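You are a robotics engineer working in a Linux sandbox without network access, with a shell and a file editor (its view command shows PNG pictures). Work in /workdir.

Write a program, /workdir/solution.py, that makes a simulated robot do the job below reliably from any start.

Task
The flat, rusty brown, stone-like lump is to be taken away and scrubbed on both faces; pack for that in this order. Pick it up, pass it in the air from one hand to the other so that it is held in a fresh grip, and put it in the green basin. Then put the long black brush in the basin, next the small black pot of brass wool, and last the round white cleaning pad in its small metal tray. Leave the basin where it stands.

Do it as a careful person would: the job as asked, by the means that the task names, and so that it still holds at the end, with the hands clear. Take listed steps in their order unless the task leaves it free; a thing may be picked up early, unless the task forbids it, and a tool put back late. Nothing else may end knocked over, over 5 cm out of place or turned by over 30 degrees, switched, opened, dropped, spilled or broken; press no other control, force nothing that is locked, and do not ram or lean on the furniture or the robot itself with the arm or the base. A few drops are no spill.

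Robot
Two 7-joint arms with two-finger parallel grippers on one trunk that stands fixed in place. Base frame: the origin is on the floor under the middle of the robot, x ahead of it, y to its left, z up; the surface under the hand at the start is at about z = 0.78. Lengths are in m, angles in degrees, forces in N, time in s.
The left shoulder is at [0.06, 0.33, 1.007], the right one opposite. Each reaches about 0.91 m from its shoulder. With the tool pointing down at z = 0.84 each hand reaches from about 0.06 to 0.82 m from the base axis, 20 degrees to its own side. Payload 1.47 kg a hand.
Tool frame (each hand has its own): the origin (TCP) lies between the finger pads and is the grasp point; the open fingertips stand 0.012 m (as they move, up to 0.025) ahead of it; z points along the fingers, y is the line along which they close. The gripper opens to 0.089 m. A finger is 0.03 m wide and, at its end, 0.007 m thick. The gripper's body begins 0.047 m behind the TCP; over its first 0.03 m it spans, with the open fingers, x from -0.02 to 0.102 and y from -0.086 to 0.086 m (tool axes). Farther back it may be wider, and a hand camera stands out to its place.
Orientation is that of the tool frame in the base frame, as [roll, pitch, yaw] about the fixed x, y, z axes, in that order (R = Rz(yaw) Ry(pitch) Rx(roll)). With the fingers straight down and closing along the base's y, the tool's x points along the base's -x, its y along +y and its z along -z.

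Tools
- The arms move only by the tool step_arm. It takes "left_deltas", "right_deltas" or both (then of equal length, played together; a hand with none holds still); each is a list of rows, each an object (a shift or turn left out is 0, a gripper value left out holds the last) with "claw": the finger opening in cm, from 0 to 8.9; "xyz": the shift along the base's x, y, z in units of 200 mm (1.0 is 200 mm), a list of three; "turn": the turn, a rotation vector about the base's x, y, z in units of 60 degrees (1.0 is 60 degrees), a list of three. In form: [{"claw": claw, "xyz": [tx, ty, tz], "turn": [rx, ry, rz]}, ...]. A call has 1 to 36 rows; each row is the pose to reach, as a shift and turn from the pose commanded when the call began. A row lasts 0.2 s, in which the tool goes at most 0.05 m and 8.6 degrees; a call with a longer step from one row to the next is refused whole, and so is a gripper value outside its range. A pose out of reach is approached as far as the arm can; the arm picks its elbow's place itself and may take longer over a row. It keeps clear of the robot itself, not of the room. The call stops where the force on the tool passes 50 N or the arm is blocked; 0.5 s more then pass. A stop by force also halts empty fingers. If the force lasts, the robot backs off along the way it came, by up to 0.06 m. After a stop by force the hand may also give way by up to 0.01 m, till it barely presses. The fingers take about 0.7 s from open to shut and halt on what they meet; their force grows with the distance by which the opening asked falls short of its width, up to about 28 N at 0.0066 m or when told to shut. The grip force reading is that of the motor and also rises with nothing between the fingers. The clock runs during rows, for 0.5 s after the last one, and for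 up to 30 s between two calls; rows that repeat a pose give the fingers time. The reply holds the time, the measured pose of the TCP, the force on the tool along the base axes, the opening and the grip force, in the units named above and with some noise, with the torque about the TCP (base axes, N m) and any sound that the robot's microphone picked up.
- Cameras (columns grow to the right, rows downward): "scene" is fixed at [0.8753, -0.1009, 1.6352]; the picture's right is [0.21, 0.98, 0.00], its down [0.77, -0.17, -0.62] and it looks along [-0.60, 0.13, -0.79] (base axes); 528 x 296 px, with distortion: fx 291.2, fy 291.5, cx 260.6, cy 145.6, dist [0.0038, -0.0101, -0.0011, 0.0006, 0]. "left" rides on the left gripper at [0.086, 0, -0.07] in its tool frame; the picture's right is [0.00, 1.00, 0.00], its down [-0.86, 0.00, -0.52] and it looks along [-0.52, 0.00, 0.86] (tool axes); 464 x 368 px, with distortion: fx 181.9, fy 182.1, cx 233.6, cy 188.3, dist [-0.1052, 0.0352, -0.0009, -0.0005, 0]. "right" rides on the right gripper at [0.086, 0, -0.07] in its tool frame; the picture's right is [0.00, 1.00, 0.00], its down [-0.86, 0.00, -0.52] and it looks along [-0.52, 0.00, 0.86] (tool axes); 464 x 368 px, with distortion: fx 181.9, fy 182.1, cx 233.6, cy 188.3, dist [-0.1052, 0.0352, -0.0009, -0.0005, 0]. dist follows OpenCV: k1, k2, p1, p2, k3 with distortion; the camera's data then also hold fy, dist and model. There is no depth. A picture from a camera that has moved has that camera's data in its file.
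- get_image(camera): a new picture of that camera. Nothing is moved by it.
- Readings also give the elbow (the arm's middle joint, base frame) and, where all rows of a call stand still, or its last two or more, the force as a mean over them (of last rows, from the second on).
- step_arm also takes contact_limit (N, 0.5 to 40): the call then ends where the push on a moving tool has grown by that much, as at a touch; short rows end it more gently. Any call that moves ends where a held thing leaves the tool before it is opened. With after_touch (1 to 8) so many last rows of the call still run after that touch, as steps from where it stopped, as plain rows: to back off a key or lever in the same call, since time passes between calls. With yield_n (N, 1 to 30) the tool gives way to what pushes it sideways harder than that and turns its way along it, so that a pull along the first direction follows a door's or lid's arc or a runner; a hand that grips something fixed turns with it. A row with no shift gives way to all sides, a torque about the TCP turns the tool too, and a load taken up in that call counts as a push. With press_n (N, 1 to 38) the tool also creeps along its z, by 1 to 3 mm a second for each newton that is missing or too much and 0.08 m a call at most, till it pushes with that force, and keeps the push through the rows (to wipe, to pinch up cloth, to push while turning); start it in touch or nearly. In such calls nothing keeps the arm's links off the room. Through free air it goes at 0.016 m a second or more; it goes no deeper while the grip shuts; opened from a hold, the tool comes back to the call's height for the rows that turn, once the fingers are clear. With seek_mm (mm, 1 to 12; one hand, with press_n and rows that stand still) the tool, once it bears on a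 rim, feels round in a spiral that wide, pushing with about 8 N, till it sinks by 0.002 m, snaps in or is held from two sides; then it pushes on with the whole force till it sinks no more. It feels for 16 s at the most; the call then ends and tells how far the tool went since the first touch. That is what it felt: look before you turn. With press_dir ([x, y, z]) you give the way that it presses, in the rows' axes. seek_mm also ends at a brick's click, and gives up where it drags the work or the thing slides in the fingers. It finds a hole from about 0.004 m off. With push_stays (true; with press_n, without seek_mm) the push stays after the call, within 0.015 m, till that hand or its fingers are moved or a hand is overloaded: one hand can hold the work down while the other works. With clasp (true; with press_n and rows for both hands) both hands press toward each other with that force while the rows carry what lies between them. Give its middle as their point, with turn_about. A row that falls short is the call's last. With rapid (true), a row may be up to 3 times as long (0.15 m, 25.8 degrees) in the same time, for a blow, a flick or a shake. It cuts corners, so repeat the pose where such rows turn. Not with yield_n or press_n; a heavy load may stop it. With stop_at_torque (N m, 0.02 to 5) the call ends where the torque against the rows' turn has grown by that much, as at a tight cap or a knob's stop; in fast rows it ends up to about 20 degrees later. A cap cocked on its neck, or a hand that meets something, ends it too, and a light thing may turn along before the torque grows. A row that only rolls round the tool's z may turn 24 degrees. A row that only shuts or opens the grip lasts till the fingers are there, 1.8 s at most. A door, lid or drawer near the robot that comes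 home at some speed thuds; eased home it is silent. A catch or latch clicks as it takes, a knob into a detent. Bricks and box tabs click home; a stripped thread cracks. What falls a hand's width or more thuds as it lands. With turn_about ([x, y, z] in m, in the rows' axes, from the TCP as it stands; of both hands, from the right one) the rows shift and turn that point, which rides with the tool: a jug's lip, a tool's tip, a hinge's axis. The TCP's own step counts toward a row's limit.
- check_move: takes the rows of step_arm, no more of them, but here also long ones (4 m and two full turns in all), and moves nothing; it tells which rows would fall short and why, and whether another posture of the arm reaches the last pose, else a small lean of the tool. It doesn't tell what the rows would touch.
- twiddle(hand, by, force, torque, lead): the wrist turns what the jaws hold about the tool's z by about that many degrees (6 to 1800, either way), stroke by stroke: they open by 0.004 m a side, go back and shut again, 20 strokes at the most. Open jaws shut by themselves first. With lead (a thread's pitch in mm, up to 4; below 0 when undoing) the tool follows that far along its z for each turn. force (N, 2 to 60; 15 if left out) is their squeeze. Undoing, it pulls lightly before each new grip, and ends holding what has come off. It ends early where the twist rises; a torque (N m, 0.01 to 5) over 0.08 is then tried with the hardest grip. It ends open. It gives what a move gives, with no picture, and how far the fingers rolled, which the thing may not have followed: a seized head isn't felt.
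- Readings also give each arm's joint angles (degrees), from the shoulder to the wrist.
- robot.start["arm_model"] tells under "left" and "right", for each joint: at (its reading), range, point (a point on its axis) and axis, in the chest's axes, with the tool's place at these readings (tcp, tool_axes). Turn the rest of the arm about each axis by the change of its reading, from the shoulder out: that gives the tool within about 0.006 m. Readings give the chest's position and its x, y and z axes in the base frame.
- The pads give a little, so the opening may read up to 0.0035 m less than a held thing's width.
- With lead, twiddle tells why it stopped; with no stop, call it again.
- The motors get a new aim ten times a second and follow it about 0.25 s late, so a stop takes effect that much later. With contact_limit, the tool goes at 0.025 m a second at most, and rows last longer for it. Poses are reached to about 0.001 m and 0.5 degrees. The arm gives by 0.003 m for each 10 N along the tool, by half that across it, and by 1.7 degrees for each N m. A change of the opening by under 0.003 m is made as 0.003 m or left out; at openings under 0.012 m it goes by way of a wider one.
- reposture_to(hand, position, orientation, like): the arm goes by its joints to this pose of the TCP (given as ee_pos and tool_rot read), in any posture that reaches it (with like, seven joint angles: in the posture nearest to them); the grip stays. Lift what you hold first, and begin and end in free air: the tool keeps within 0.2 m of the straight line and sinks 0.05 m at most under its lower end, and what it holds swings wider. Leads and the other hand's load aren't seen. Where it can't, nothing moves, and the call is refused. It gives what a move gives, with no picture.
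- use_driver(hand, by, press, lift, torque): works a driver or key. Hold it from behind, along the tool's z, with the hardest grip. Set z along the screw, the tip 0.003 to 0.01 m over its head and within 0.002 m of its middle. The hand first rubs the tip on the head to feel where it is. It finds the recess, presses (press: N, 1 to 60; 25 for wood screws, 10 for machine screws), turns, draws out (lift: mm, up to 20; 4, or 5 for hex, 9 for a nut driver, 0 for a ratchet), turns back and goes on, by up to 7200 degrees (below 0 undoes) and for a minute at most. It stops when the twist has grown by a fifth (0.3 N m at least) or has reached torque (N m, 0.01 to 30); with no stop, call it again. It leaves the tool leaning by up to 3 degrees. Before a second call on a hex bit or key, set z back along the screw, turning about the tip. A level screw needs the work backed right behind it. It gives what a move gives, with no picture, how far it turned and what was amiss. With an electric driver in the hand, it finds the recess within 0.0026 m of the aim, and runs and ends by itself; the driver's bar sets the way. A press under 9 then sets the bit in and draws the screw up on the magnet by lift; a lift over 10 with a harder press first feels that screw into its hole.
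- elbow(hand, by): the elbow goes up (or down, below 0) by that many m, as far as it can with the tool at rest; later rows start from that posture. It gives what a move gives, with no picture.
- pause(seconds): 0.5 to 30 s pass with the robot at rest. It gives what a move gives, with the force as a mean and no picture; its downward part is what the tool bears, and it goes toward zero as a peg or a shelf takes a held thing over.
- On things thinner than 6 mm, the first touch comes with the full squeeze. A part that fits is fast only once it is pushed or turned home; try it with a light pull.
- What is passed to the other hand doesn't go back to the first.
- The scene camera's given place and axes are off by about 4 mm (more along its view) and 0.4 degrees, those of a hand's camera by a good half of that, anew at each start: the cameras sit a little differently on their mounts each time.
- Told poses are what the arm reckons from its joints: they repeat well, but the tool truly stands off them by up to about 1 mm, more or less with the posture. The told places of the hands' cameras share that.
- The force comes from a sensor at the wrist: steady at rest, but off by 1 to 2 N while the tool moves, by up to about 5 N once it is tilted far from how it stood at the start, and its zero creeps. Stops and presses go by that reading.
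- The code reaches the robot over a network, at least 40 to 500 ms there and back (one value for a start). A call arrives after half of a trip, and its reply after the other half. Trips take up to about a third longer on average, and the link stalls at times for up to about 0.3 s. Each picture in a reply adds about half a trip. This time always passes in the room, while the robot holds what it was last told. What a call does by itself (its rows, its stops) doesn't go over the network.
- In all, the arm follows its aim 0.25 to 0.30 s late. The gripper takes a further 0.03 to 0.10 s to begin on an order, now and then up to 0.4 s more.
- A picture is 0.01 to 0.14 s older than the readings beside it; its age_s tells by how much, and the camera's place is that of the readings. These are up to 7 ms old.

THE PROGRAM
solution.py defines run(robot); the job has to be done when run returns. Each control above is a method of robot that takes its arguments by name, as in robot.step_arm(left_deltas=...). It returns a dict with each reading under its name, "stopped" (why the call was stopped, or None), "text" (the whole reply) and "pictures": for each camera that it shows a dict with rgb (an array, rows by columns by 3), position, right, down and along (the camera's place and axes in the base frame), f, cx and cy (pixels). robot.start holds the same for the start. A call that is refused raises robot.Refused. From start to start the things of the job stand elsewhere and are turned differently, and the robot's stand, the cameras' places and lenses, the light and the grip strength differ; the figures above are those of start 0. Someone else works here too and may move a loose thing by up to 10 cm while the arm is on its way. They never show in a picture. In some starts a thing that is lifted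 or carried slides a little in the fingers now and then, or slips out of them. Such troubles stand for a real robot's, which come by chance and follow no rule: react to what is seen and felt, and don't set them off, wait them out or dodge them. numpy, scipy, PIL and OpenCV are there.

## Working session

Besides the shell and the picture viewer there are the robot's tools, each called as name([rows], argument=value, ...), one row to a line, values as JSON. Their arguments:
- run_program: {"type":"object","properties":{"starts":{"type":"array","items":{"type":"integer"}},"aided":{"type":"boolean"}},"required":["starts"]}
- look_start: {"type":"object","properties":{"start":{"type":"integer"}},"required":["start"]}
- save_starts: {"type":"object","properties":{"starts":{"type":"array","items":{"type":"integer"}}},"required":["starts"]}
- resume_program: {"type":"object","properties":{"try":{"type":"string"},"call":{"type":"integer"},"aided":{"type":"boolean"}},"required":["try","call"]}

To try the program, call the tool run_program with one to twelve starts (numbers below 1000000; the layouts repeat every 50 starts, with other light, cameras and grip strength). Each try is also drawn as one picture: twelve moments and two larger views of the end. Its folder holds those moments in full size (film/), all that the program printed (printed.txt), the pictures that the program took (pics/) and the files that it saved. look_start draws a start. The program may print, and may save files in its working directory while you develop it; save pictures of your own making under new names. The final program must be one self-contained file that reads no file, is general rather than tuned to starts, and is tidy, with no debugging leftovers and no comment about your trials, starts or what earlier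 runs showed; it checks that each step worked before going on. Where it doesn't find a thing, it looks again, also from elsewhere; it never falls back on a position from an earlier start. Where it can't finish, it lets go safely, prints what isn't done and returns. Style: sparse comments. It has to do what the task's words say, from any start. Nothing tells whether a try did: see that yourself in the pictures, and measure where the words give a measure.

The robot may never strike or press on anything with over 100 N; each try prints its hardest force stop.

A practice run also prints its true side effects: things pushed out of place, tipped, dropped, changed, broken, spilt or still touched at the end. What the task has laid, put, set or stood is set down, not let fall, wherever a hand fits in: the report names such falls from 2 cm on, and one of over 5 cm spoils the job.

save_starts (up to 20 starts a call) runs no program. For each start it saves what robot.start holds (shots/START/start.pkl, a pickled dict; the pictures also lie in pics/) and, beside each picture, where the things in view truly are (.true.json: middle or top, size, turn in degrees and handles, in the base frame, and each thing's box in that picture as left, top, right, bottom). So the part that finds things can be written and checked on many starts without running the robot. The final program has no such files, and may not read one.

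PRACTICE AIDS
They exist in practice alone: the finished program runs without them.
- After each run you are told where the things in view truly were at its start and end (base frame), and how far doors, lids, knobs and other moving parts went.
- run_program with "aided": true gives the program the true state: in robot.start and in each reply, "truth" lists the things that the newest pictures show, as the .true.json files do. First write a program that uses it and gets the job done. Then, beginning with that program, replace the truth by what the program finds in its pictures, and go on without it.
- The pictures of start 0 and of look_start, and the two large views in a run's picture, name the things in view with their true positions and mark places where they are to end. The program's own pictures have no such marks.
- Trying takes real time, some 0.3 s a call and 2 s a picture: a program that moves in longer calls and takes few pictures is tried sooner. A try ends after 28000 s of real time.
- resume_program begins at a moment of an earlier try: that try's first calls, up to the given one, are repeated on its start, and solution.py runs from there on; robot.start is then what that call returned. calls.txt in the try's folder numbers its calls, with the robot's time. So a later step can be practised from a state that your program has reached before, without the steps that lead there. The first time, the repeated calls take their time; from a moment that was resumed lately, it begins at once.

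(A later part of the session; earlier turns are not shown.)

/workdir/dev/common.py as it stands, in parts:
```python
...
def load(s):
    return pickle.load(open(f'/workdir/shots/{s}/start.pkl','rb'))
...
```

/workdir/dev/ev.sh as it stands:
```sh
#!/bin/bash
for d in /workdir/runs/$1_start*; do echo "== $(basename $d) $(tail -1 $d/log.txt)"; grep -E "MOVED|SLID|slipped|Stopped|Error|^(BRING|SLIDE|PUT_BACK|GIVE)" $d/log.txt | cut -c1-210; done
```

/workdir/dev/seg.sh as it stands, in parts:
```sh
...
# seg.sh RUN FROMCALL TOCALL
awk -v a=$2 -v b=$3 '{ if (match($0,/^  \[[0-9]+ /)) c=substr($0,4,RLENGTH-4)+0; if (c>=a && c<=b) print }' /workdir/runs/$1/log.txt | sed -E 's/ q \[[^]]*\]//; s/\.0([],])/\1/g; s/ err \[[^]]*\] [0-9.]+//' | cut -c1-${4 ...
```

run_program(starts=[367,376,388,390,393,394,395,396,397,398,399,417], aided=true)

```text
start 367: the program ran to its end; ended at 295 s after 120 calls; force stops 0; side effects: none; picture: runs/034_start367/film.png
truly, at the start (base frame, m): rusty scrap iron lump middle [0.279, -0.125, 0.792], turned 28.0 degrees; basin top [0.34, 0.13, 0.784], turned 90.0 degrees; flux brush middle [0.62, -0.015, 0.789], turned 94.0 degrees; brass wool tip cleaner middle [0.54, 0.13, 0.795], turned 90.0 degrees; alcohol pad middle [0.617, 0.123, 0.787], turned -81.0 degrees; basin middle [0.34, 0.13, 0.833], turned 90.0 degrees; insulating tape middle [0.5, -0.165, 0.789], turned 90.0 degrees; lid middle [0.52, -0.07, 0.798], turned 90.0 degrees; rosin tin middle [0.52, -0.07, 0.79], turned 90.0 degrees; tube neck board middle [0.535, -0.281, 0.789], turned 90.0 degrees; solder reel middle [0.566, 0.027, 0.794], turned 70.0 degrees; soldering iron middle [0.573, 0.23, 0.825], turned -180.0 degrees; soldering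 station middle [0.544, 0.38, 0.83], turned 90.0 degrees; soldering iron stand middle [0.58, 0.23, 0.807], turned 90.0 degrees
truly, at the end (base frame, m): rusty scrap iron lump middle [0.342, 0.081, 0.796], turned -142.0 degrees; basin top [0.34, 0.13, 0.784], turned 90.0 degrees; flux brush middle [0.289, 0.138, 0.793], turned 84.0 degrees; brass wool tip cleaner middle [0.342, 0.178, 0.799], turned 80.0 degrees; alcohol pad middle [0.409, 0.142, 0.791], turned 138.0 degrees; cross screwdriver middle [0.23, -0.45, 0.795], turned 90.0 degrees; soldering station middle [0.544, 0.38, 0.83], turned 90.0 degrees; soldering station cord middle [0.514, 0.56, 0.794]; anode cap middle [0.545, -0.445, 0.787], turned 90.0 degrees; degaussing lead middle [0.599, -0.556, 0.8]; tube screw middle [0.57, -0.682, 0.837], turned 99.0 degrees; tube neck board middle [0.535, -0.281, 0.789], turned 90.0 degrees; basin middle [0.34, 0.13, 0.833], turned 90.0 degrees
truly, parts that move: soldering station switch turns from -12 (shut) to 12 (open) degrees: -12 at the start, -12 to -12 on the way, -12 at the end; lighter lever slides from 0 (shut) to 3 (open) mm: -0 at the start, -0 to -0 on the way, -0 at the end; temperature dial turns from 0 (shut) to 270 (open) degrees: 0 at the start, 0 to 0 on the way, 0 at the end
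All four things are in the basin.
cpu 10 s pics 27 calls 120

start 376: the program ran to its end; ended at 378 s after 140 calls; force stops 0; side effects: none; picture: runs/034_start376/film.png
truly, at the start (base frame, m): rusty scrap iron lump middle [0.294, -0.158, 0.792], turned 176.0 degrees; basin top [0.34, 0.13, 0.784], turned 90.0 degrees; flux brush middle [0.62, -0.015, 0.789], turned 94.0 degrees; brass wool tip cleaner middle [0.54, 0.13, 0.795], turned 90.0 degrees; alcohol pad middle [0.631, 0.145, 0.787], turned 100.0 degrees; basin middle [0.34, 0.13, 0.833], turned 90.0 degrees; lid middle [0.52, -0.07, 0.798], turned 90.0 degrees; insulating tape middle [0.5, -0.165, 0.789], turned 90.0 degrees; rosin tin middle [0.52, -0.07, 0.79], turned 90.0 degrees; soldering station middle [0.544, 0.38, 0.83], turned 90.0 degrees; solder reel middle [0.566, 0.027, 0.794], turned 70.0 degrees; soldering iron middle [0.573, 0.23, 0.825], turned -180.0 degrees; tube neck board middle [0.535, -0.281, 0.789], turned 90.0 degrees
truly, at the end (base frame, m): rusty scrap iron lump middle [0.339, 0.077, 0.796], turned 34.0 degrees; basin top [0.34, 0.13, 0.784], turned 90.0 degrees; flux brush middle [0.288, 0.139, 0.793], turned 85.0 degrees; brass wool tip cleaner middle [0.347, 0.179, 0.799], turned 74.0 degrees; alcohol pad middle [0.408, 0.141, 0.791], turned -15.0 degrees; cross screwdriver middle [0.23, -0.45, 0.795], turned 90.0 degrees; soldering station plug middle [0.52, 0.653, 0.88], turned 0.0 degrees; soldering station middle [0.544, 0.38, 0.83], turned 90.0 degrees; soldering station cord middle [0.514, 0.56, 0.794]; anode cap middle [0.545, -0.445, 0.787], turned 90.0 degrees; temperature dial middle [0.619, 0.398, 0.813], turned to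 0.0 degrees (shut 0.0, open 270.0); tube neck board middle [0.535, -0.281, 0.789], turned 90.0 degrees; soldering station switch middle [0.611, 0.344, 0.814], turned to -12.0 degrees (shut -12.0, open 12.0); basin middle [0.34, 0.13, 0.833], turned 90.0 degrees
truly, parts that move: temperature dial turns from 0 (shut) to 270 (open) degrees: 0 at the start, 0 to 0 on the way, 0 at the end; soldering station switch turns from -12 (shut) to 12 (open) degrees: -12 at the start, -12 to -12 on the way, -12 at the end
the rusty lump slipped from the right hand; fetching it again
the pot of brass wool slipped from the left hand; fetching it again
All four things are in the basin.
cpu 10 s pics 30 calls 140

start 388: the program ran to its end; ended at 252 s after 111 calls; force stops 0; side effects: none; picture: runs/034_start388/film.png
truly, at the start (base frame, m): rusty scrap iron lump middle [0.236, -0.205, 0.792], turned -73.0 degrees; basin top [0.34, 0.13, 0.784], turned 90.0 degrees; flux brush middle [0.62, -0.015, 0.789], turned 94.0 degrees; brass wool tip cleaner middle [0.54, 0.13, 0.795], turned 90.0 degrees; alcohol pad middle [0.635, 0.133, 0.787], turned 118.0 degrees; basin middle [0.34, 0.13, 0.833], turned 90.0 degrees; insulating tape middle [0.5, -0.165, 0.789], turned 90.0 degrees; lid middle [0.52, -0.07, 0.798], turned 90.0 degrees; soldering station middle [0.544, 0.38, 0.83], turned 90.0 degrees; soldering iron middle [0.573, 0.23, 0.825], turned -180.0 degrees; rosin tin middle [0.52, -0.07, 0.79], turned 90.0 degrees; tube neck board middle [0.535, -0.281, 0.789], turned 90.0 degrees; soldering iron stand middle [0.58, 0.23, 0.807], turned 90.0 degrees; soldering station switch middle [0.611, 0.344, 0.814], turned to -12.0 degrees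 (shut -12.0, open 12.0)
truly, at the end (base frame, m): rusty scrap iron lump middle [0.343, 0.084, 0.796], turned -143.0 degrees; basin top [0.34, 0.13, 0.784], turned 90.0 degrees; flux brush middle [0.289, 0.136, 0.793], turned 84.0 degrees; brass wool tip cleaner middle [0.343, 0.179, 0.799], turned 54.0 degrees; alcohol pad middle [0.409, 0.143, 0.791], turned -27.0 degrees; cross screwdriver middle [0.23, -0.45, 0.795], turned 90.0 degrees; soldering station plug middle [0.52, 0.653, 0.88], turned 0.0 degrees; soldering station middle [0.544, 0.38, 0.83], turned 90.0 degrees; soldering station cord middle [0.514, 0.56, 0.794]; anode cap middle [0.545, -0.445, 0.787], turned 90.0 degrees; temperature dial middle [0.618, 0.398, 0.813], turned to 0.0 degrees (shut 0.0, open 270.0); tube neck board middle [0.535, -0.281, 0.789], turned 90.0 degrees; soldering station switch middle [0.611, 0.344, 0.814], turned to -12.0 degrees (shut -12.0, open 12.0); basin middle [0.34, 0.13, 0.833], turned 90.0 degrees
truly, parts that move: soldering station switch turns from -12 (shut) to 12 (open) degrees: -12 at the start, -12 to -12 on the way, -12 at the end; temperature dial turns from 0 (shut) to 270 (open) degrees: 0 at the start, 0 to 0 on the way, 0 at the end; lighter lever slides from 0 (shut) to 3 (open) mm: -0 at the start, -0 to -0 on the way, -0 at the end
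All four things are in the basin.
cpu 9 s pics 24 calls 111

start 390: the program ran to its end; ended at 355 s after 141 calls; force stops 0; side effects: none; picture: runs/034_start390/film.png
truly, at the start (base frame, m): rusty scrap iron lump middle [0.308, -0.089, 0.792], turned -157.0 degrees; basin top [0.34, 0.18, 0.784], turned 90.0 degrees; flux brush middle [0.62, 0.035, 0.789], turned 94.0 degrees; brass wool tip cleaner middle [0.54, 0.18, 0.795], turned 90.0 degrees; alcohol pad middle [0.645, 0.167, 0.787], turned -94.0 degrees; insulating tape middle [0.5, -0.115, 0.789], turned 90.0 degrees; lid middle [0.52, -0.02, 0.798], turned 90.0 degrees; rosin tin middle [0.52, -0.02, 0.79], turned 90.0 degrees; basin middle [0.34, 0.18, 0.833], turned 90.0 degrees; tube neck board middle [0.535, -0.231, 0.789], turned 90.0 degrees; soldering station middle [0.544, 0.43, 0.83], turned 90.0 degrees; solder reel middle [0.566, 0.077, 0.794], turned 70.0 degrees; soldering iron middle [0.573, 0.28, 0.825], turned -180.0 degrees
truly, at the end (base frame, m): rusty scrap iron lump middle [0.34, 0.127, 0.796], turned 31.0 degrees; basin top [0.34, 0.18, 0.784], turned 90.0 degrees; flux brush middle [0.288, 0.187, 0.793], turned 82.0 degrees; brass wool tip cleaner middle [0.342, 0.229, 0.799], turned 62.0 degrees; alcohol pad middle [0.41, 0.191, 0.791], turned 130.0 degrees; cross screwdriver middle [0.23, -0.4, 0.795], turned 90.0 degrees; soldering station middle [0.544, 0.43, 0.83], turned 90.0 degrees; soldering station plug middle [0.52, 0.703, 0.88], turned 0.0 degrees; soldering station cord middle [0.514, 0.61, 0.794]; anode cap middle [0.545, -0.395, 0.787], turned 90.0 degrees; basin middle [0.34, 0.18, 0.833], turned 90.0 degrees; temperature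 dial middle [0.619, 0.448, 0.813], turned to 0.0 degrees (shut 0.0, open 270.0); soldering station switch middle [0.611, 0.394, 0.814], turned to -12.0 degrees (shut -12.0, open 12.0); soldering iron middle [0.573, 0.28, 0.825], turned -180.0 degrees; tube neck board middle [0.535, -0.231, 0.789], turned 90.0 degrees
truly, parts that move: temperature dial turns from 0 (shut) to 270 (open) degrees: 0 at the start, 0 to 0 on the way, 0 at the end; soldering station switch turns from -12 (shut) to 12 (open) degrees: -12 at the start, -12 to -12 on the way, -12 at the end
the rusty lump slipped from the right hand; fetching it again
the cleaning pad slipped from the left hand; fetching it again
All four things are in the basin.
cpu 11 s pics 30 calls 141

start 393: the program ran to its end; ended at 250 s after 111 calls; force stops 0; side effects: none; picture: runs/034_start393/film.png
truly, at the start (base frame, m): rusty scrap iron lump middle [0.367, -0.142, 0.792], turned -174.0 degrees; basin top [0.34, 0.13, 0.784], turned 90.0 degrees; flux brush middle [0.62, -0.015, 0.789], turned 94.0 degrees; brass wool tip cleaner middle [0.54, 0.13, 0.795], turned 90.0 degrees; alcohol pad middle [0.652, 0.147, 0.787], turned -170.0 degrees; basin middle [0.34, 0.13, 0.833], turned 90.0 degrees; insulating tape middle [0.5, -0.165, 0.789], turned 90.0 degrees; lid middle [0.52, -0.07, 0.798], turned 90.0 degrees; rosin tin middle [0.52, -0.07, 0.79], turned 90.0 degrees; soldering station middle [0.544, 0.38, 0.83], turned 90.0 degrees; soldering iron middle [0.573, 0.23, 0.825], turned -180.0 degrees; tube neck board middle [0.535, -0.281, 0.789], turned 90.0 degrees
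truly, at the end (base frame, m): rusty scrap iron lump middle [0.346, 0.07, 0.796], turned 22.0 degrees; basin top [0.34, 0.13, 0.784], turned 90.0 degrees; flux brush middle [0.289, 0.133, 0.793], turned 84.0 degrees; brass wool tip cleaner middle [0.342, 0.177, 0.799], turned 61.0 degrees; alcohol pad middle [0.409, 0.141, 0.791], turned 65.0 degrees; cross screwdriver middle [0.23, -0.45, 0.795], turned 90.0 degrees; soldering station plug middle [0.52, 0.653, 0.88], turned 0.0 degrees; soldering station middle [0.544, 0.38, 0.83], turned 90.0 degrees; soldering station cord middle [0.514, 0.56, 0.794]; anode cap middle [0.545, -0.445, 0.787], turned 90.0 degrees; degaussing lead middle [0.599, -0.556, 0.8]; temperature dial middle [0.618, 0.398, 0.813], turned to 0.0 degrees (shut 0.0, open 270.0); tube screw middle [0.571, -0.682, 0.837], turned 99.0 degrees; tube neck board middle [0.535, -0.281, 0.789], turned 90.0 degrees; soldering station switch middle [0.611, 0.344, 0.814], turned to -12.0 degrees (shut -12.0, open 12.0); basin middle [0.34, 0.13, 0.833], turned 90.0 degrees
truly, parts that move: temperature dial turns from 0 (shut) to 270 (open) degrees: 0 at the start, 0 to 0 on the way, 0 at the end; soldering station switch turns from -12 (shut) to 12 (open) degrees: -12 at the start, -12 to -12 on the way, -12 at the end
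All four things are in the basin.
cpu 9 s pics 24 calls 111

start 394: the program ran to its end; ended at 305 s after 119 calls; force stops 0; side effects: none; picture: runs/034_start394/film.png
truly, at the start (base frame, m): rusty scrap iron lump middle [0.425, -0.091, 0.792], turned 86.0 degrees; basin top [0.39, 0.13, 0.784], turned 90.0 degrees; flux brush middle [0.67, -0.015, 0.789], turned 94.0 degrees; brass wool tip cleaner middle [0.655, 0.139, 0.795], turned 23.0 degrees; alcohol pad middle [0.914, 0.135, 0.787], turned -3.0 degrees; basin middle [0.39, 0.13, 0.833], turned 90.0 degrees; lid middle [0.57, -0.07, 0.798], turned 90.0 degrees; insulating tape middle [0.55, -0.165, 0.789], turned 90.0 degrees; rosin tin middle [0.57, -0.07, 0.79], turned 90.0 degrees; solder reel middle [0.616, 0.027, 0.794], turned 70.0 degrees; tube neck board middle [0.585, -0.281, 0.789], turned 90.0 degrees; soldering station middle [0.594, 0.38, 0.83], turned 90.0 degrees
truly, at the end (base frame, m): rusty scrap iron lump middle [0.393, 0.074, 0.796], turned 31.0 degrees; flux brush middle [0.335, 0.13, 0.793], turned 89.0 degrees; brass wool tip cleaner middle [0.388, 0.178, 0.799], turned 51.0 degrees; alcohol pad middle [0.454, 0.154, 0.791], turned 6.0 degrees; basin middle [0.39, 0.13, 0.833], turned 90.0 degrees; soldering iron stand middle [0.63, 0.23, 0.807], turned 90.0 degrees; soldering iron middle [0.623, 0.23, 0.825], turned -180.0 degrees; solder reel middle [0.616, 0.027, 0.794], turned 70.0 degrees; lid middle [0.57, -0.07, 0.798], turned 90.0 degrees; rosin tin middle [0.57, -0.07, 0.79], turned 90.0 degrees; soldering station middle [0.594, 0.38, 0.83], turned 90.0 degrees; soldering station switch middle [0.661, 0.344, 0.814], turned to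 -12.0 degrees (shut -12.0, open 12.0); cross screwdriver middle [0.28, -0.45, 0.795], turned 90.0 degrees; temperature dial middle [0.669, 0.398, 0.813], turned to 0.0 degrees (shut 0.0, open 270.0); insulating tape middle [0.55, -0.165, 0.789], turned 90.0 degrees; capacitor discharger middle [0.727, -0.019, 0.787], turned 102.0 degrees
truly, parts that move: soldering station switch turns from -12 (shut) to 12 (open) degrees: -12 at the start, -12 to -12 on the way, -12 at the end; temperature dial turns from 0 (shut) to 270 (open) degrees: 0 at the start, 0 to 0 on the way, 0 at the end; lighter lever slides from 0 (shut) to 3 (open) mm: -0 at the start, -0 to -0 on the way, -0 at the end
Stopped: the left hand could not get to [0.45, 0.16, 0.94]. Not in the basin: cleaning pad.
While clearing up, the left hand could not get to [0.45, 0.16, 0.94].
cpu 12 s pics 26 calls 119

start 395: the program ran to its end; ended at 288 s after 122 calls; force stops 0; side effects: none; picture: runs/034_start395/film.png
truly, at the start (base frame, m): rusty scrap iron lump middle [0.425, -0.325, 0.792], turned -180.0 degrees; basin top [0.39, 0.13, 0.784], turned 90.0 degrees; flux brush middle [0.67, -0.015, 0.789], turned 94.0 degrees; brass wool tip cleaner middle [0.59, 0.13, 0.795], turned 90.0 degrees; alcohol pad middle [0.672, 0.119, 0.787], turned -95.0 degrees; basin middle [0.39, 0.13, 0.833], turned 90.0 degrees; insulating tape middle [0.55, -0.165, 0.789], turned 90.0 degrees; lid middle [0.57, -0.07, 0.798], turned 90.0 degrees; rosin tin middle [0.57, -0.07, 0.79], turned 90.0 degrees; tube neck board middle [0.585, -0.281, 0.789], turned 90.0 degrees; solder reel middle [0.616, 0.028, 0.794], turned 70.0 degrees; cross screwdriver middle [0.28, -0.45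, 0.795], turned 90.0 degrees
truly, at the end (base frame, m): rusty scrap iron lump middle [0.388, 0.079, 0.796], turned 33.0 degrees; basin top [0.39, 0.13, 0.784], turned 90.0 degrees; flux brush middle [0.339, 0.14, 0.793], turned 79.0 degrees; brass wool tip cleaner middle [0.395, 0.179, 0.799], turned 57.0 degrees; alcohol pad middle [0.458, 0.139, 0.791], turned 112.0 degrees; cross screwdriver middle [0.28, -0.45, 0.795], turned 90.0 degrees; soldering station plug middle [0.57, 0.653, 0.88], turned 0.0 degrees; soldering station middle [0.594, 0.38, 0.83], turned 90.0 degrees; soldering station cord middle [0.564, 0.56, 0.794]; anode cap middle [0.595, -0.445, 0.787], turned 90.0 degrees; basin middle [0.39, 0.13, 0.833], turned 90.0 degrees; tube neck board middle [0.585, -0.281, 0.789], turned 90.0 degrees
truly, parts that move: soldering station switch turns from -12 (shut) to 12 (open) degrees: -12 at the start, -12 to -12 on the way, -12 at the end; temperature dial turns from 0 (shut) to 270 (open) degrees: 0 at the start, 0 to 0 on the way, 0 at the end
All four things are in the basin.
cpu 10 s pics 27 calls 122

start 396: the program ran to its end; ended at 380 s after 156 calls; force stops 0; side effects: none; picture: runs/034_start396/film.png
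truly, at the start (base frame, m): rusty scrap iron lump middle [0.287, -0.135, 0.792], turned -170.0 degrees; basin top [0.39, 0.13, 0.784], turned 90.0 degrees; flux brush middle [0.67, -0.015, 0.789], turned 94.0 degrees; brass wool tip cleaner middle [0.59, 0.13, 0.795], turned 90.0 degrees; alcohol pad middle [0.675, 0.14, 0.787], turned 90.0 degrees; basin middle [0.39, 0.13, 0.833], turned 90.0 degrees; insulating tape middle [0.55, -0.165, 0.789], turned 90.0 degrees; lid middle [0.57, -0.07, 0.798], turned 90.0 degrees; rosin tin middle [0.57, -0.07, 0.79], turned 90.0 degrees; tube neck board middle [0.585, -0.281, 0.789], turned 90.0 degrees
truly, at the end (base frame, m): rusty scrap iron lump middle [0.389, 0.08, 0.796], turned -27.0 degrees; basin top [0.39, 0.13, 0.784], turned 90.0 degrees; flux brush middle [0.345, 0.139, 0.793], turned 69.0 degrees; brass wool tip cleaner middle [0.421, 0.174, 0.799], turned 49.0 degrees; alcohol pad middle [0.449, 0.12, 0.791], turned 34.0 degrees; cross screwdriver middle [0.28, -0.45, 0.795], turned 90.0 degrees; soldering station middle [0.594, 0.38, 0.83], turned 90.0 degrees; soldering station cord middle [0.564, 0.56, 0.794]; anode cap middle [0.595, -0.445, 0.787], turned 90.0 degrees; basin middle [0.39, 0.13, 0.833], turned 90.0 degrees; tube neck board middle [0.585, -0.281, 0.789], turned 90.0 degrees
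truly, parts that move: soldering station switch turns from -12 (shut) to 12 (open) degrees: -12 at the start, -12 to -12 on the way, -12 at the end; lighter lever slides from 0 (shut) to 3 (open) mm: -0 at the start, -0 to -0 on the way, -0 at the end; temperature dial turns from 0 (shut) to 270 (open) degrees: 0 at the start, 0 to 0 on the way, 0 at the end
the cleaning pad slipped from the left hand; fetching it again
All four things are in the basin.
cpu 13 s pics 36 calls 156

start 397: the program ran to its end; ended at 262 s after 118 calls; force stops 0; side effects: none; picture: runs/034_start397/film.png
truly, at the start (base frame, m): rusty scrap iron lump middle [0.264, -0.119, 0.792], turned -59.0 degrees; basin top [0.34, 0.18, 0.784], turned 90.0 degrees; flux brush middle [0.62, 0.035, 0.789], turned 94.0 degrees; brass wool tip cleaner middle [0.54, 0.18, 0.795], turned 90.0 degrees; alcohol pad middle [0.625, 0.19, 0.787], turned 90.0 degrees; basin middle [0.34, 0.18, 0.833], turned 90.0 degrees; soldering iron middle [0.573, 0.28, 0.825], turned -180.0 degrees; soldering station middle [0.544, 0.43, 0.83], turned 90.0 degrees; soldering iron stand middle [0.58, 0.28, 0.807], turned 90.0 degrees; lid middle [0.52, -0.02, 0.798], turned 90.0 degrees; insulating tape middle [0.5, -0.115, 0.789], turned 90.0 degrees; soldering station switch middle [0.611, 0.394, 0.814], turned to -12.0 degrees (shut -12.0, open 12.0); rosin tin middle [0.52, -0.02, 0.79], turned 90.0 degrees; solder reel middle [0.566, 0.078, 0.794], turned 70.0 degrees; tube neck board middle [0.535, -0.231, 0.789], turned 90.0 degrees; temperature dial middle [0.618, 0.448, 0.813], turned to 0.0 degrees (shut 0.0, open 270.0)
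truly, at the end (base frame, m): rusty scrap iron lump middle [0.345, 0.133, 0.796], turned -145.0 degrees; basin top [0.34, 0.18, 0.784], turned 90.0 degrees; flux brush middle [0.291, 0.185, 0.793], turned 82.0 degrees; brass wool tip cleaner middle [0.348, 0.229, 0.799], turned 49.0 degrees; alcohol pad middle [0.41, 0.192, 0.791], turned -28.0 degrees; cross screwdriver middle [0.23, -0.4, 0.795], turned 90.0 degrees; soldering station middle [0.544, 0.43, 0.83], turned 90.0 degrees; soldering station plug middle [0.52, 0.703, 0.88], turned 0.0 degrees; soldering station cord middle [0.514, 0.61, 0.794]; anode cap middle [0.545, -0.395, 0.787], turned 90.0 degrees; basin middle [0.34, 0.18, 0.833], turned 90.0 degrees; temperature dial middle [0.618, 0.448, 0.813], turned to 0.0 degrees (shut 0.0, open 270.0); soldering station switch middle [0.611, 0.394, 0.814], turned to -12.0 degrees (shut -12.0, open 12.0); soldering iron middle [0.573, 0.28, 0.825], turned -180.0 degrees; tube neck board middle [0.535, -0.231, 0.789], turned 90.0 degrees
truly, parts that move: soldering station switch turns from -12 (shut) to 12 (open) degrees: -12 at the start, -12 to -12 on the way, -12 at the end; temperature dial turns from 0 (shut) to 270 (open) degrees: 0 at the start, 0 to 0 on the way, 0 at the end
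All four things are in the basin.
cpu 10 s pics 27 calls 118

start 398: the program ran to its end; ended at 267 s after 116 calls; force stops 0; side effects: none; picture: runs/034_start398/film.png
truly, at the start (base frame, m): rusty scrap iron lump middle [0.268, -0.237, 0.792], turned 5.0 degrees; basin top [0.34, 0.13, 0.784], turned 90.0 degrees; flux brush middle [0.62, -0.015, 0.789], turned 94.0 degrees; brass wool tip cleaner middle [0.54, 0.13, 0.795], turned 90.0 degrees; alcohol pad middle [0.657, 0.125, 0.787], turned 129.0 degrees; basin middle [0.34, 0.13, 0.833], turned 90.0 degrees; lid middle [0.52, -0.07, 0.798], turned 90.0 degrees; insulating tape middle [0.5, -0.165, 0.789], turned 90.0 degrees; soldering iron middle [0.573, 0.23, 0.825], turned -180.0 degrees; rosin tin middle [0.52, -0.07, 0.79], turned 90.0 degrees; soldering station middle [0.544, 0.38, 0.83], turned 90.0 degrees; soldering iron stand middle [0.58, 0.23, 0.807], turned 90.0 degrees; tube neck board middle [0.535, -0.281, 0.789], turned 90.0 degrees; soldering station switch middle [0.611, 0.344, 0.814], turned to -12.0 degrees (shut -12.0, open 12.0); solder reel middle [0.566, 0.028, 0.794], turned 70.0 degrees; temperature dial middle [0.618, 0.398, 0.813], turned to 0.0 degrees (shut 0.0, open 270.0)
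truly, at the end (base frame, m): rusty scrap iron lump middle [0.344, 0.079, 0.796], turned -137.0 degrees; basin top [0.34, 0.13, 0.784], turned 90.0 degrees; flux brush middle [0.288, 0.134, 0.793], turned 84.0 degrees; brass wool tip cleaner middle [0.342, 0.179, 0.799], turned 54.0 degrees; alcohol pad middle [0.409, 0.142, 0.791], turned -12.0 degrees; cross screwdriver middle [0.23, -0.45, 0.795], turned 90.0 degrees; soldering station plug middle [0.52, 0.653, 0.88], turned 0.0 degrees; soldering station middle [0.544, 0.38, 0.83], turned 90.0 degrees; soldering station cord middle [0.514, 0.56, 0.794]; anode cap middle [0.545, -0.445, 0.787], turned 90.0 degrees; temperature dial middle [0.618, 0.398, 0.813], turned to 0.0 degrees (shut 0.0, open 270.0); tube neck board middle [0.535, -0.281, 0.789], turned 90.0 degrees; soldering station switch middle [0.611, 0.344, 0.814], turned to -12.0 degrees (shut -12.0, open 12.0); basin middle [0.34, 0.13, 0.833], turned 90.0 degrees
truly, parts that move: soldering station switch turns from -12 (shut) to 12 (open) degrees: -12 at the start, -12 to -12 on the way, -12 at the end; temperature dial turns from 0 (shut) to 270 (open) degrees: 0 at the start, 0 to 0 on the way, 0 at the end
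All four things are in the basin.
cpu 9 s pics 26 calls 116

start 399: the program ran to its end; ended at 291 s after 130 calls; force stops 0; side effects: none; picture: runs/034_start399/film.png
truly, at the start (base frame, m): rusty scrap iron lump middle [0.381, -0.123, 0.792], turned -142.0 degrees; basin top [0.39, 0.13, 0.784], turned 90.0 degrees; flux brush middle [0.67, -0.015, 0.789], turned 94.0 degrees; brass wool tip cleaner middle [0.59, 0.13, 0.795], turned 90.0 degrees; alcohol pad middle [0.702, 0.123, 0.787], turned 86.0 degrees; basin middle [0.39, 0.13, 0.833], turned 90.0 degrees; lid middle [0.57, -0.07, 0.798], turned 90.0 degrees; insulating tape middle [0.55, -0.165, 0.789], turned 90.0 degrees; rosin tin middle [0.57, -0.07, 0.79], turned 90.0 degrees; solder reel middle [0.616, 0.027, 0.794], turned 70.0 degrees; tube neck board middle [0.585, -0.281, 0.789], turned 90.0 degrees
truly, at the end (base frame, m): rusty scrap iron lump middle [0.39, 0.076, 0.796], turned 29.0 degrees; basin top [0.39, 0.13, 0.784], turned 90.0 degrees; flux brush middle [0.337, 0.139, 0.793], turned 79.0 degrees; brass wool tip cleaner middle [0.392, 0.178, 0.799], turned 82.0 degrees; alcohol pad middle [0.46, 0.142, 0.791], turned -68.0 degrees; cross screwdriver middle [0.28, -0.45, 0.795], turned 90.0 degrees; soldering station plug middle [0.57, 0.653, 0.88], turned 0.0 degrees; soldering station middle [0.594, 0.38, 0.83], turned 90.0 degrees; soldering station cord middle [0.564, 0.56, 0.794]; anode cap middle [0.595, -0.445, 0.787], turned 90.0 degrees; basin middle [0.39, 0.13, 0.833], turned 90.0 degrees; tube neck board middle [0.585, -0.281, 0.789], turned 90.0 degrees
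truly, parts that move: soldering station switch turns from -12 (shut) to 12 (open) degrees: -12 at the start, -12 to -12 on the way, -12 at the end; temperature dial turns from 0 (shut) to 270 (open) degrees: 0 at the start, 0 to 0 on the way, 0 at the end
the pot of brass wool slipped from the left hand; fetching it again
All four things are in the basin.
cpu 9 s pics 27 calls 130

start 417: the program ran to its end; ended at 280 s after 118 calls; force stops 0; side effects: none; picture: runs/034_start417/film.png
truly, at the start (base frame, m): rusty scrap iron lump middle [0.279, -0.125, 0.792], turned 28.0 degrees; basin top [0.34, 0.13, 0.784], turned 90.0 degrees; flux brush middle [0.62, -0.015, 0.789], turned 94.0 degrees; brass wool tip cleaner middle [0.54, 0.13, 0.795], turned 90.0 degrees; alcohol pad middle [0.617, 0.123, 0.787], turned -81.0 degrees; basin middle [0.34, 0.13, 0.833], turned 90.0 degrees; lid middle [0.52, -0.07, 0.798], turned 90.0 degrees; insulating tape middle [0.5, -0.165, 0.789], turned 90.0 degrees; rosin tin middle [0.52, -0.07, 0.79], turned 90.0 degrees
truly, at the end (base frame, m): rusty scrap iron lump middle [0.343, 0.081, 0.796], turned -142.0 degrees; basin top [0.34, 0.13, 0.784], turned 90.0 degrees; flux brush middle [0.288, 0.124, 0.793], turned 84.0 degrees; brass wool tip cleaner middle [0.344, 0.178, 0.799], turned 45.0 degrees; alcohol pad middle [0.409, 0.133, 0.791], turned 133.0 degrees; cross screwdriver middle [0.23, -0.45, 0.795], turned 90.0 degrees; soldering station plug middle [0.52, 0.653, 0.88], turned 0.0 degrees; soldering station middle [0.544, 0.38, 0.83], turned 90.0 degrees; soldering station cord middle [0.514, 0.56, 0.794]; anode cap middle [0.545, -0.445, 0.787], turned 90.0 degrees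; temperature dial middle [0.619, 0.398, 0.813], turned to 0.0 degrees (shut 0.0, open 270.0); tube neck board middle [0.535, -0.281, 0.789], turned 90.0 degrees; soldering station switch middle [0.611, 0.344, 0.814], turned to -12.0 degrees (shut -12.0, open 12.0); basin middle [0.34, 0.13, 0.833], turned 90.0 degrees
truly, parts that move: temperature dial turns from 0 (shut) to 270 (open) degrees: 0 at the start, 0 to 0 on the way, 0 at the end; soldering station switch turns from -12 (shut) to 12 (open) degrees: -12 at the start, -12 to -12 on the way, -12 at the end; lighter lever slides from 0 (shut) to 3 (open) mm: -0 at the start, -0 to -0 on the way, -0 at the end
All four things are in the basin.
cpu 9 s pics 26 calls 118
```

```bash
cd /workdir/dev; ./ev.sh 034 | grep -v "neck board\|battery" | cut -c1-200; awk '/^PACK cleaning/{f=1} f' ../runs/034_start394/log.txt | grep -v "^  pic" | sed -E 's/\.0([],])/\1/g' | cut -c1-330
```

```text
== 034_start367 cpu 10 s pics 27 calls 120
  MOVED call 11 rusty scrap iron lump [0.279, -0.125, 0.792] -> [0.285, -0.182, 0.792] d 0.057 yaw 28.0 -> 23.0 tilt 0
  SLID call 67 t 163-168 left black brush [30.0, 0.0, 17.0] -> [31.0, 0.0, 20.0] tilt 0 -> 2 z 0.976 w 0.012 
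== 034_start376 cpu 10 s pics 30 calls 140
the rusty lump slipped from the right hand; fetching it again
the pot of brass wool slipped from the left hand; fetching it again
== 034_start388 cpu 9 s pics 24 calls 111
== 034_start390 cpu 11 s pics 30 calls 141
the rusty lump slipped from the right hand; fetching it again
the cleaning pad slipped from the left hand; fetching it again
== 034_start393 cpu 9 s pics 24 calls 111
  SLID call 35 t 76-80 left rusty lump [0.0, -0.0, 15.0] -> [-0.0, -1.0, 21.0] tilt 12 -> 41 z 0.951 w 0.0236 
== 034_start394 cpu 12 s pics 26 calls 119
  MOVED call 51 flux brush [0.67, -0.015, 0.789] -> [0.682, 0.013, 0.789] d 0.030 yaw 94.0 -> 93.0 tilt 0
Stopped: the left hand could not get to [0.45, 0.16, 0.94]. Not in the basin: cleaning pad.
GIVE_UP cleaning pad
== 034_start395 cpu 10 s pics 27 calls 122
  MOVED call 75 brass wool tip cleaner [0.59, 0.13, 0.795] -> [0.56, 0.134, 0.795] d 0.030 yaw 90.0 -> 88.0 tilt 0
  SLID call 112 t 253-258 left cleaning pad [-1.0, -2.0, 11.0] -> [-3.0, -0.0, 11.0] tilt 2 -> 2 z 0.923 w 0.0544 
== 034_start396 cpu 13 s pics 36 calls 156
  MOVED call 57 flux brush [0.67, -0.015, 0.789] -> [0.679, 0.014, 0.789] d 0.030 yaw 94.0 -> 93.0 tilt 0
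the cleaning pad slipped from the left hand; fetching it again
== 034_start397 cpu 10 s pics 27 calls 118
  MOVED call 11 rusty scrap iron lump [0.264, -0.119, 0.792] -> [0.265, -0.193, 0.792] d 0.074 yaw -59.0 -> -60.0 tilt 0
== 034_start398 cpu 9 s pics 26 calls 116
  SLID call 20 t 46-50 right rusty lump [-6.0, -0.0, 8.0] -> [-5.0, 0.0, 11.0] tilt 7 -> 6 z 0.94 w 0.0806 
  SLID call 63 t 142-147 left black brush [35.0, -0.0, 16.0] -> [35.0, 1.0, 19.0] tilt 0 -> 3 z 0.976 w 0.0122 
  SLID call 106 t 233-238 left cleaning pad [-1.0, 0.0, 16.0] -> [-2.0, 0.0, 13.0] tilt 0 -> 0 z 0.922 w 0.0544 
== 034_start399 cpu 9 s pics 27 calls 130
the pot of brass wool slipped from the left hand; fetching it again
  SLID call 120 t 257-262 left cleaning pad [-2.0, -0.0, 15.0] -> [-2.0, 0.0, 13.0] tilt 0 -> 1 z 0.922 w 0.0545 
== 034_start417 cpu 9 s pics 26 calls 118
  MOVED call 52 flux brush [0.62, -0.015, 0.789] -> [0.644, 0.004, 0.789] d 0.031 yaw 94.0 -> 94.0 tilt 0
PACK cleaning pad
PICK cleaning pad
  find cleaning pad pic 22 score 1.00 [0.92, 0.132] ang 0 roll 0.0 ERR [5.8, -2.7] yaw 3.0 tilt 0
  grip ('left', [0.913, 0.135, 0.806], [47, -17, -20], False)
  [99 255s] l [0.841, 0.161, 0.935] [47, -17, -20]  err [0.1, 0.1, -0.3] 0.3 w 0.0752 q [-144, -50, 147, 75, 76, 21, -60] F [-0.5, 1.9, 1.4]  
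  find cleaning pad pic 23 score 1.00 [0.915, 0.134] ang 0 roll 0.0 ERR [0.8, -0.7] yaw 3.0 tilt 0
  grip ('left', [0.91, 0.136, 0.807], [42, -15, -20], False)
CLOSE_ON cleaning pad
  [102 259s] l [0.844, 0.16, 0.935] [42, -15, -20]  err [0.2, 0.3, 0] 0.2 w 0.0703 q [-143, -52, 142, 72, 68, 28, -49] F [-0.4, 1.4, 1.5]  
  [103 265s] l [0.91, 0.136, 0.847] [42, -15, -20] T err [-0.3, -0.4, 0.4] 0.5 w 0.0703 q [-158, -84, 139, 26, 62, 34, -28] F [-0.3, 1.6, 1.6] IN [-40, -1, 45] tilt 0 yaw 17 
  MOVED call 104 battery [1.1, 0.238, 0.787] -> [1.1, 0.312, 0.787] d 0.074 yaw 170.0 -> -175.0 tilt 15
  find cleaning pad pic 24 score 1.00 [0.915, 0.134] ang 0 roll 0.0 ERR [0.8, -0.7] yaw 3.0 tilt 0
  [105 268s] l [0.91, 0.136, 0.837] [42, -15, -20]  err [-0.2, 0.6, -0.1] 0.2 w 0.0703 q [-161, -88, 138, 19, 61, 35, -25] F [-0.2, 1.4, 1.7] IN [-32, -0, 38] tilt 0 yaw 17 
  [106 272s] l [0.91, 0.136, 0.807] [42, -15, -20] T err [-1.9, 1.2, 0.2] 0.1 w 0.0703 q [-165, -89, 162, 19, 35, 29, -21] F [-0.2, 0.9, 1.4] IN [-10, 0, 18] tilt 0 yaw 17 
  squeeze left 0.0554 21.9 [-0.6, 1.5, 1.6]
  [109 278s] l [0.909, 0.137, 0.935] [42, -15, -20]  err [1.9, -1.1, -0.7] 0.1 w 0.0554 q [-161, -75, 150, 26, 45, 39, -22] F [-0.4, 1.3, 0.8] IN [-10, -0, 18] tilt 0 yaw 17 
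  place [0.448, 0.156, 0.811] [44, -9, -11] rel [0.064, 0.024] room 0.009
PUT_IN_BASIN cleaning pad
  place [0.448, 0.156, 0.811] [44, -9, -11] rel [0.064, 0.024] room 0.009
  [110 285s] l [0.448, 0.156, 0.935] [44, -9, -11]  err [0.3, -0.1, 0] 0.2 w 0.0554 q [-77, 18, 128, 152, 86, -39, -64] F [-0.6, 1.6, 1.1] IN [-10, -0, 18] tilt 0 yaw 16 
  follow False
  [112 288s] l [0.448, 0.156, 0.935] [44, -9, -11]  err [0.4, -0.1, -0.1] 0.3 w 0.0554 q [-77, 18, 128, 153, 85, -39, -62] F [-0.5, 1.8, 1.2] IN [-11, -0, 19] tilt 0 yaw 17 
  [113 293s] l [0.448, 0.156, 0.856] [44, -9, -11] T err [-0.9, 0.1, 0.1] 0.2 w 0.0554 q [-83, -5, 123, 166, 33, -33, -4] F [-0.6, 1.5, 1.2] IN [-11, -0, 19] tilt 0 yaw 16 
  [114 298s] l [0.448, 0.156, 0.799] [44, -9, -11] T err [0.9, -0.4, 12.4] 0.2 w 0.0554 q [-99, -21, 133, 166, 8, -41, 22] F [-0.6, 1.5, 1.6] IN [-10, -1, 18] tilt 0 yaw 17 stopped in row 20 (left hand): the force on the tool changed by as muc
  [116 301s] l [0.448, 0.155, 0.935] [44, -9, -11]  err [0.4, 0.2, -101.5] 0.2 w 0.0637 q [-91, -14, 127, 166, 15, -37, 14] F [-0.5, 1.2, 1.1] IN [-26, 0, 34] tilt 0 yaw 17 stopped in row 3 (left hand): the arm was blocked (arm near the robot'
Stopped: the left hand could not get to [0.45, 0.16, 0.94]. Not in the basin: cleaning pad.
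GIVE_UP cleaning pad
  [118 303s] l [0.449, 0.155, 0.935] [44, -9, -11]  err [0.5, 0.6, -92.5] 0.2 w 0.0716 q [-85, -12, 121, 166, 18, -35, 11] F [-1, 1.5, 0.9] IN [-33, 1, 40] tilt 0 yaw 17 stopped in row 3 (left hand): the arm was blocked (arm near the robot'
While clearing up, the left hand could not get to [0.45, 0.16, 0.94].
cpu 12 s pics 26 calls 119
```

View /workdir/runs/034_start394/film.png

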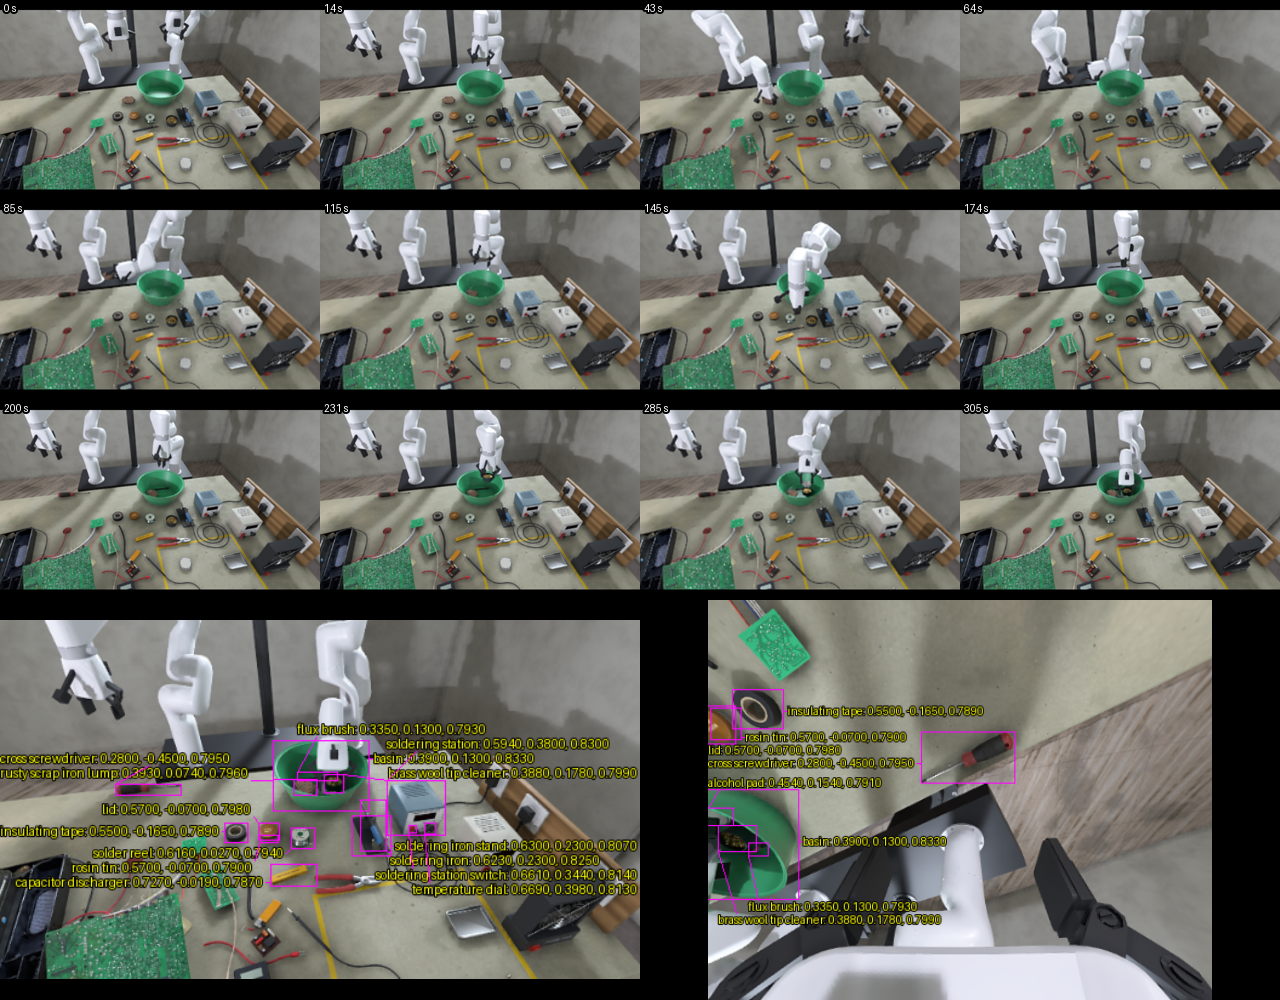

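```bash
cd /workdir/runs; tail -5 034_start394/calls.txt | cut -c1-400; grep -h "blocked" 0[23]*/log.txt | sed -E 's/ err .* q/ q/' | cut -c1-220 | head; python - <<'E'
import re,glob
out=[]
for f in sorted(glob.glob('02[4-9]_*/log.txt')+glob.glob('03*_*/log.txt')):
    best=None
    for l in open(f):
        m=re.match(r'  \[(\d+) \S+\] (\w) (\[[^]]*\]) (\[[^]]*\]).* q (\[[^]]*\])',l)
        if m:
            q=eval(m.group(5))
            if not best or q[3]>best[0]: best=(q[3],f.split('/')[0],m.group(1),m.group(2),m.group(3),[int(x) for x in eval(m.group(4))],[int(x) for x in q])
    if best: out.append(best)
out.sort(reverse=True)
for o in out[:22]: print(*o)
print(len(out))
E
python - <<'E'
import pickle,glob
s=pickle.load(open(sorted(glob.glob('/workdir/shots/*/start.pkl'))[0],'rb'))
m=s['arm_model']['left']
print(m)
E
```

```text
115 299.1 s step_arm
116 300.6 s step_arm
117 301.9 s step_arm
118 303.3 s step_arm
119 304.4 s step_arm
  [116 301s] l [0.448, 0.155, 0.935] [44.0, -9.0, -11.0]  q [-91.0, -14.0, 127.0, 166.0, 15.0, -37.0, 14.0] F [-0.5, 1.2, 1.1] IN [-26.0, 0.0, 34.0] tilt 0 yaw 17 stopped in row 3 (left hand): the arm was blocked (arm ne
  [118 303s] l [0.449, 0.155, 0.935] [44.0, -9.0, -11.0]  q [-85.0, -12.0, 121.0, 166.0, 18.0, -35.0, 11.0] F [-1.0, 1.5, 0.9] IN [-33.0, 1.0, 40.0] tilt 0 yaw 17 stopped in row 3 (left hand): the arm was blocked (arm ne
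180.0 031_start365 14 r [0.232, -0.219, 0.799] [0, 0, 0] [17, -41, 25, 180, 25, 41, 17]
180.0 024_start115 14 r [0.232, -0.221, 0.799] [0, 0, 0] [17, -41, 25, 180, 25, 41, 17]
178.0 032_start371 14 r [0.244, -0.285, 0.801] [-6, 6, -45] [-14, -43, 32, 178, 36, 51, 29]
178.0 028_start138 15 r [0.24, -0.211, 0.799] [0, 0, -23] [12, -38, 32, 178, 30, 40, 37]
177.0 034_start388 14 r [0.242, -0.208, 0.799] [0, 0, -24] [9, -38, 36, 177, 33, 40, 36]
176.0 033_start384 14 r [0.277, -0.255, 0.799] [0, 0, 34] [6, -31, 19, 176, 17, 35, -25]
176.0 026_start134 14 r [0.276, -0.255, 0.799] [0, 0, 34] [6, -32, 19, 176, 17, 35, -26]
175.0 034_start398 14 r [0.272, -0.232, 0.799] [0, 0, 55] [13, -30, 17, 175, 15, 35, -40]
175.0 033_start387 14 r [0.281, -0.254, 0.799] [0, 0, 41] [6, -29, 18, 175, 15, 34, -32]
175.0 031_start359 14 r [0.239, -0.173, 0.799] [0, 0, 109] [31, -28, 14, 175, 12, 33, -76]
175.0 030_start309 15 r [0.236, -0.174, 0.799] [0, 0, 108] [31, -29, 14, 175, 12, 33, -74]
175.0 029_start248 14 r [0.272, -0.232, 0.799] [0, 0, 54] [12, -30, 18, 175, 15, 34, -39]
175.0 028_start109 15 r [0.235, -0.174, 0.799] [0, 0, 108] [31, -29, 14, 175, 13, 34, -75]
174.0 027_start121 11 r [0.243, -0.285, 0.841] [-6, 6, -45] [-15, -52, 28, 174, 31, 64, 30]
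173.0 032_start367 141 l [0.281, 0.264, 0.797] [0, 0, -90] [-16, -40, 44, 173, 39, 45, -100]
173.0 028_start137 11 r [0.281, -0.254, 0.839] [0, 0, 41] [7, -40, 15, 173, 13, 47, -31]
172.0 033_start383 45 r [0.309, -0.306, 0.798] [0, 0, -46] [-16, -26, 28, 172, 21, 33, 38]
172.0 027_start109 14 r [0.25, -0.178, 0.799] [0, 0, 41] [12, -30, 35, 172, 29, 36, -22]
172.0 024_start107 37 r [0.285, -0.222, 0.799] [0, 0, 8] [0, -28, 34, 172, 26, 35, 0]
171.0 034_start397 23 r [0.27, -0.199, 0.799] [0, 0, -10] [-6, -33, 48, 171, 39, 39, 15]
171.0 031_start353 14 r [0.297, -0.23, 0.799] [0, 0, 75] [15, -23, 10, 171, 7, 32, -56]
171.0 029_start205 22 r [0.317, -0.37, 0.799] [0, 0, 24] [-10, -22, 1, 171, 1, 31, -34]
114
{'at': [85.73, -38.7, -46.61, 115.09, -27.02, 93.39, -135.45], 'range': [[-175.0, 175.0], [-116.0, 118.0], [-175.0, 175.0], [-3.0, 181.0], [-175.0, 175.0], [-95.0, 178.0], [-175.0, 175.0]], 'point': [[0.06, 0.33, 0.0], [0.06, 0.33, 0.0], [0.0464, 0.5127, 0.2287], [0.0865, 0.4874, 0.2512], [0.3523, 0.2758, 0.34], [0.3523, 0.2758, 0.34], [0.4064, 0.2226, 0.2429]], 'axis': [[0.0, 0.0, -1.0], [0.9972, 0.0744, 0.0], [0.0465, -0.6235, -0.7805], [0.6429, 0.6167, -0.4543], [-0.7122, 0.6996, -0.0581], [0.7008, 0.7134, -0.0009], [0.0013, -0.0001, 1.0]], 'slides': [False, False, False, False, False, False, False], 'tcp': [0.4062, 0.2226, 0.0931], 'tool_axes': [[-1.0, -0.0011, 0.0013], [-0.0011, 1.0, 0.0001], [-0.0013, 0.0001, -1.0]]}
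```

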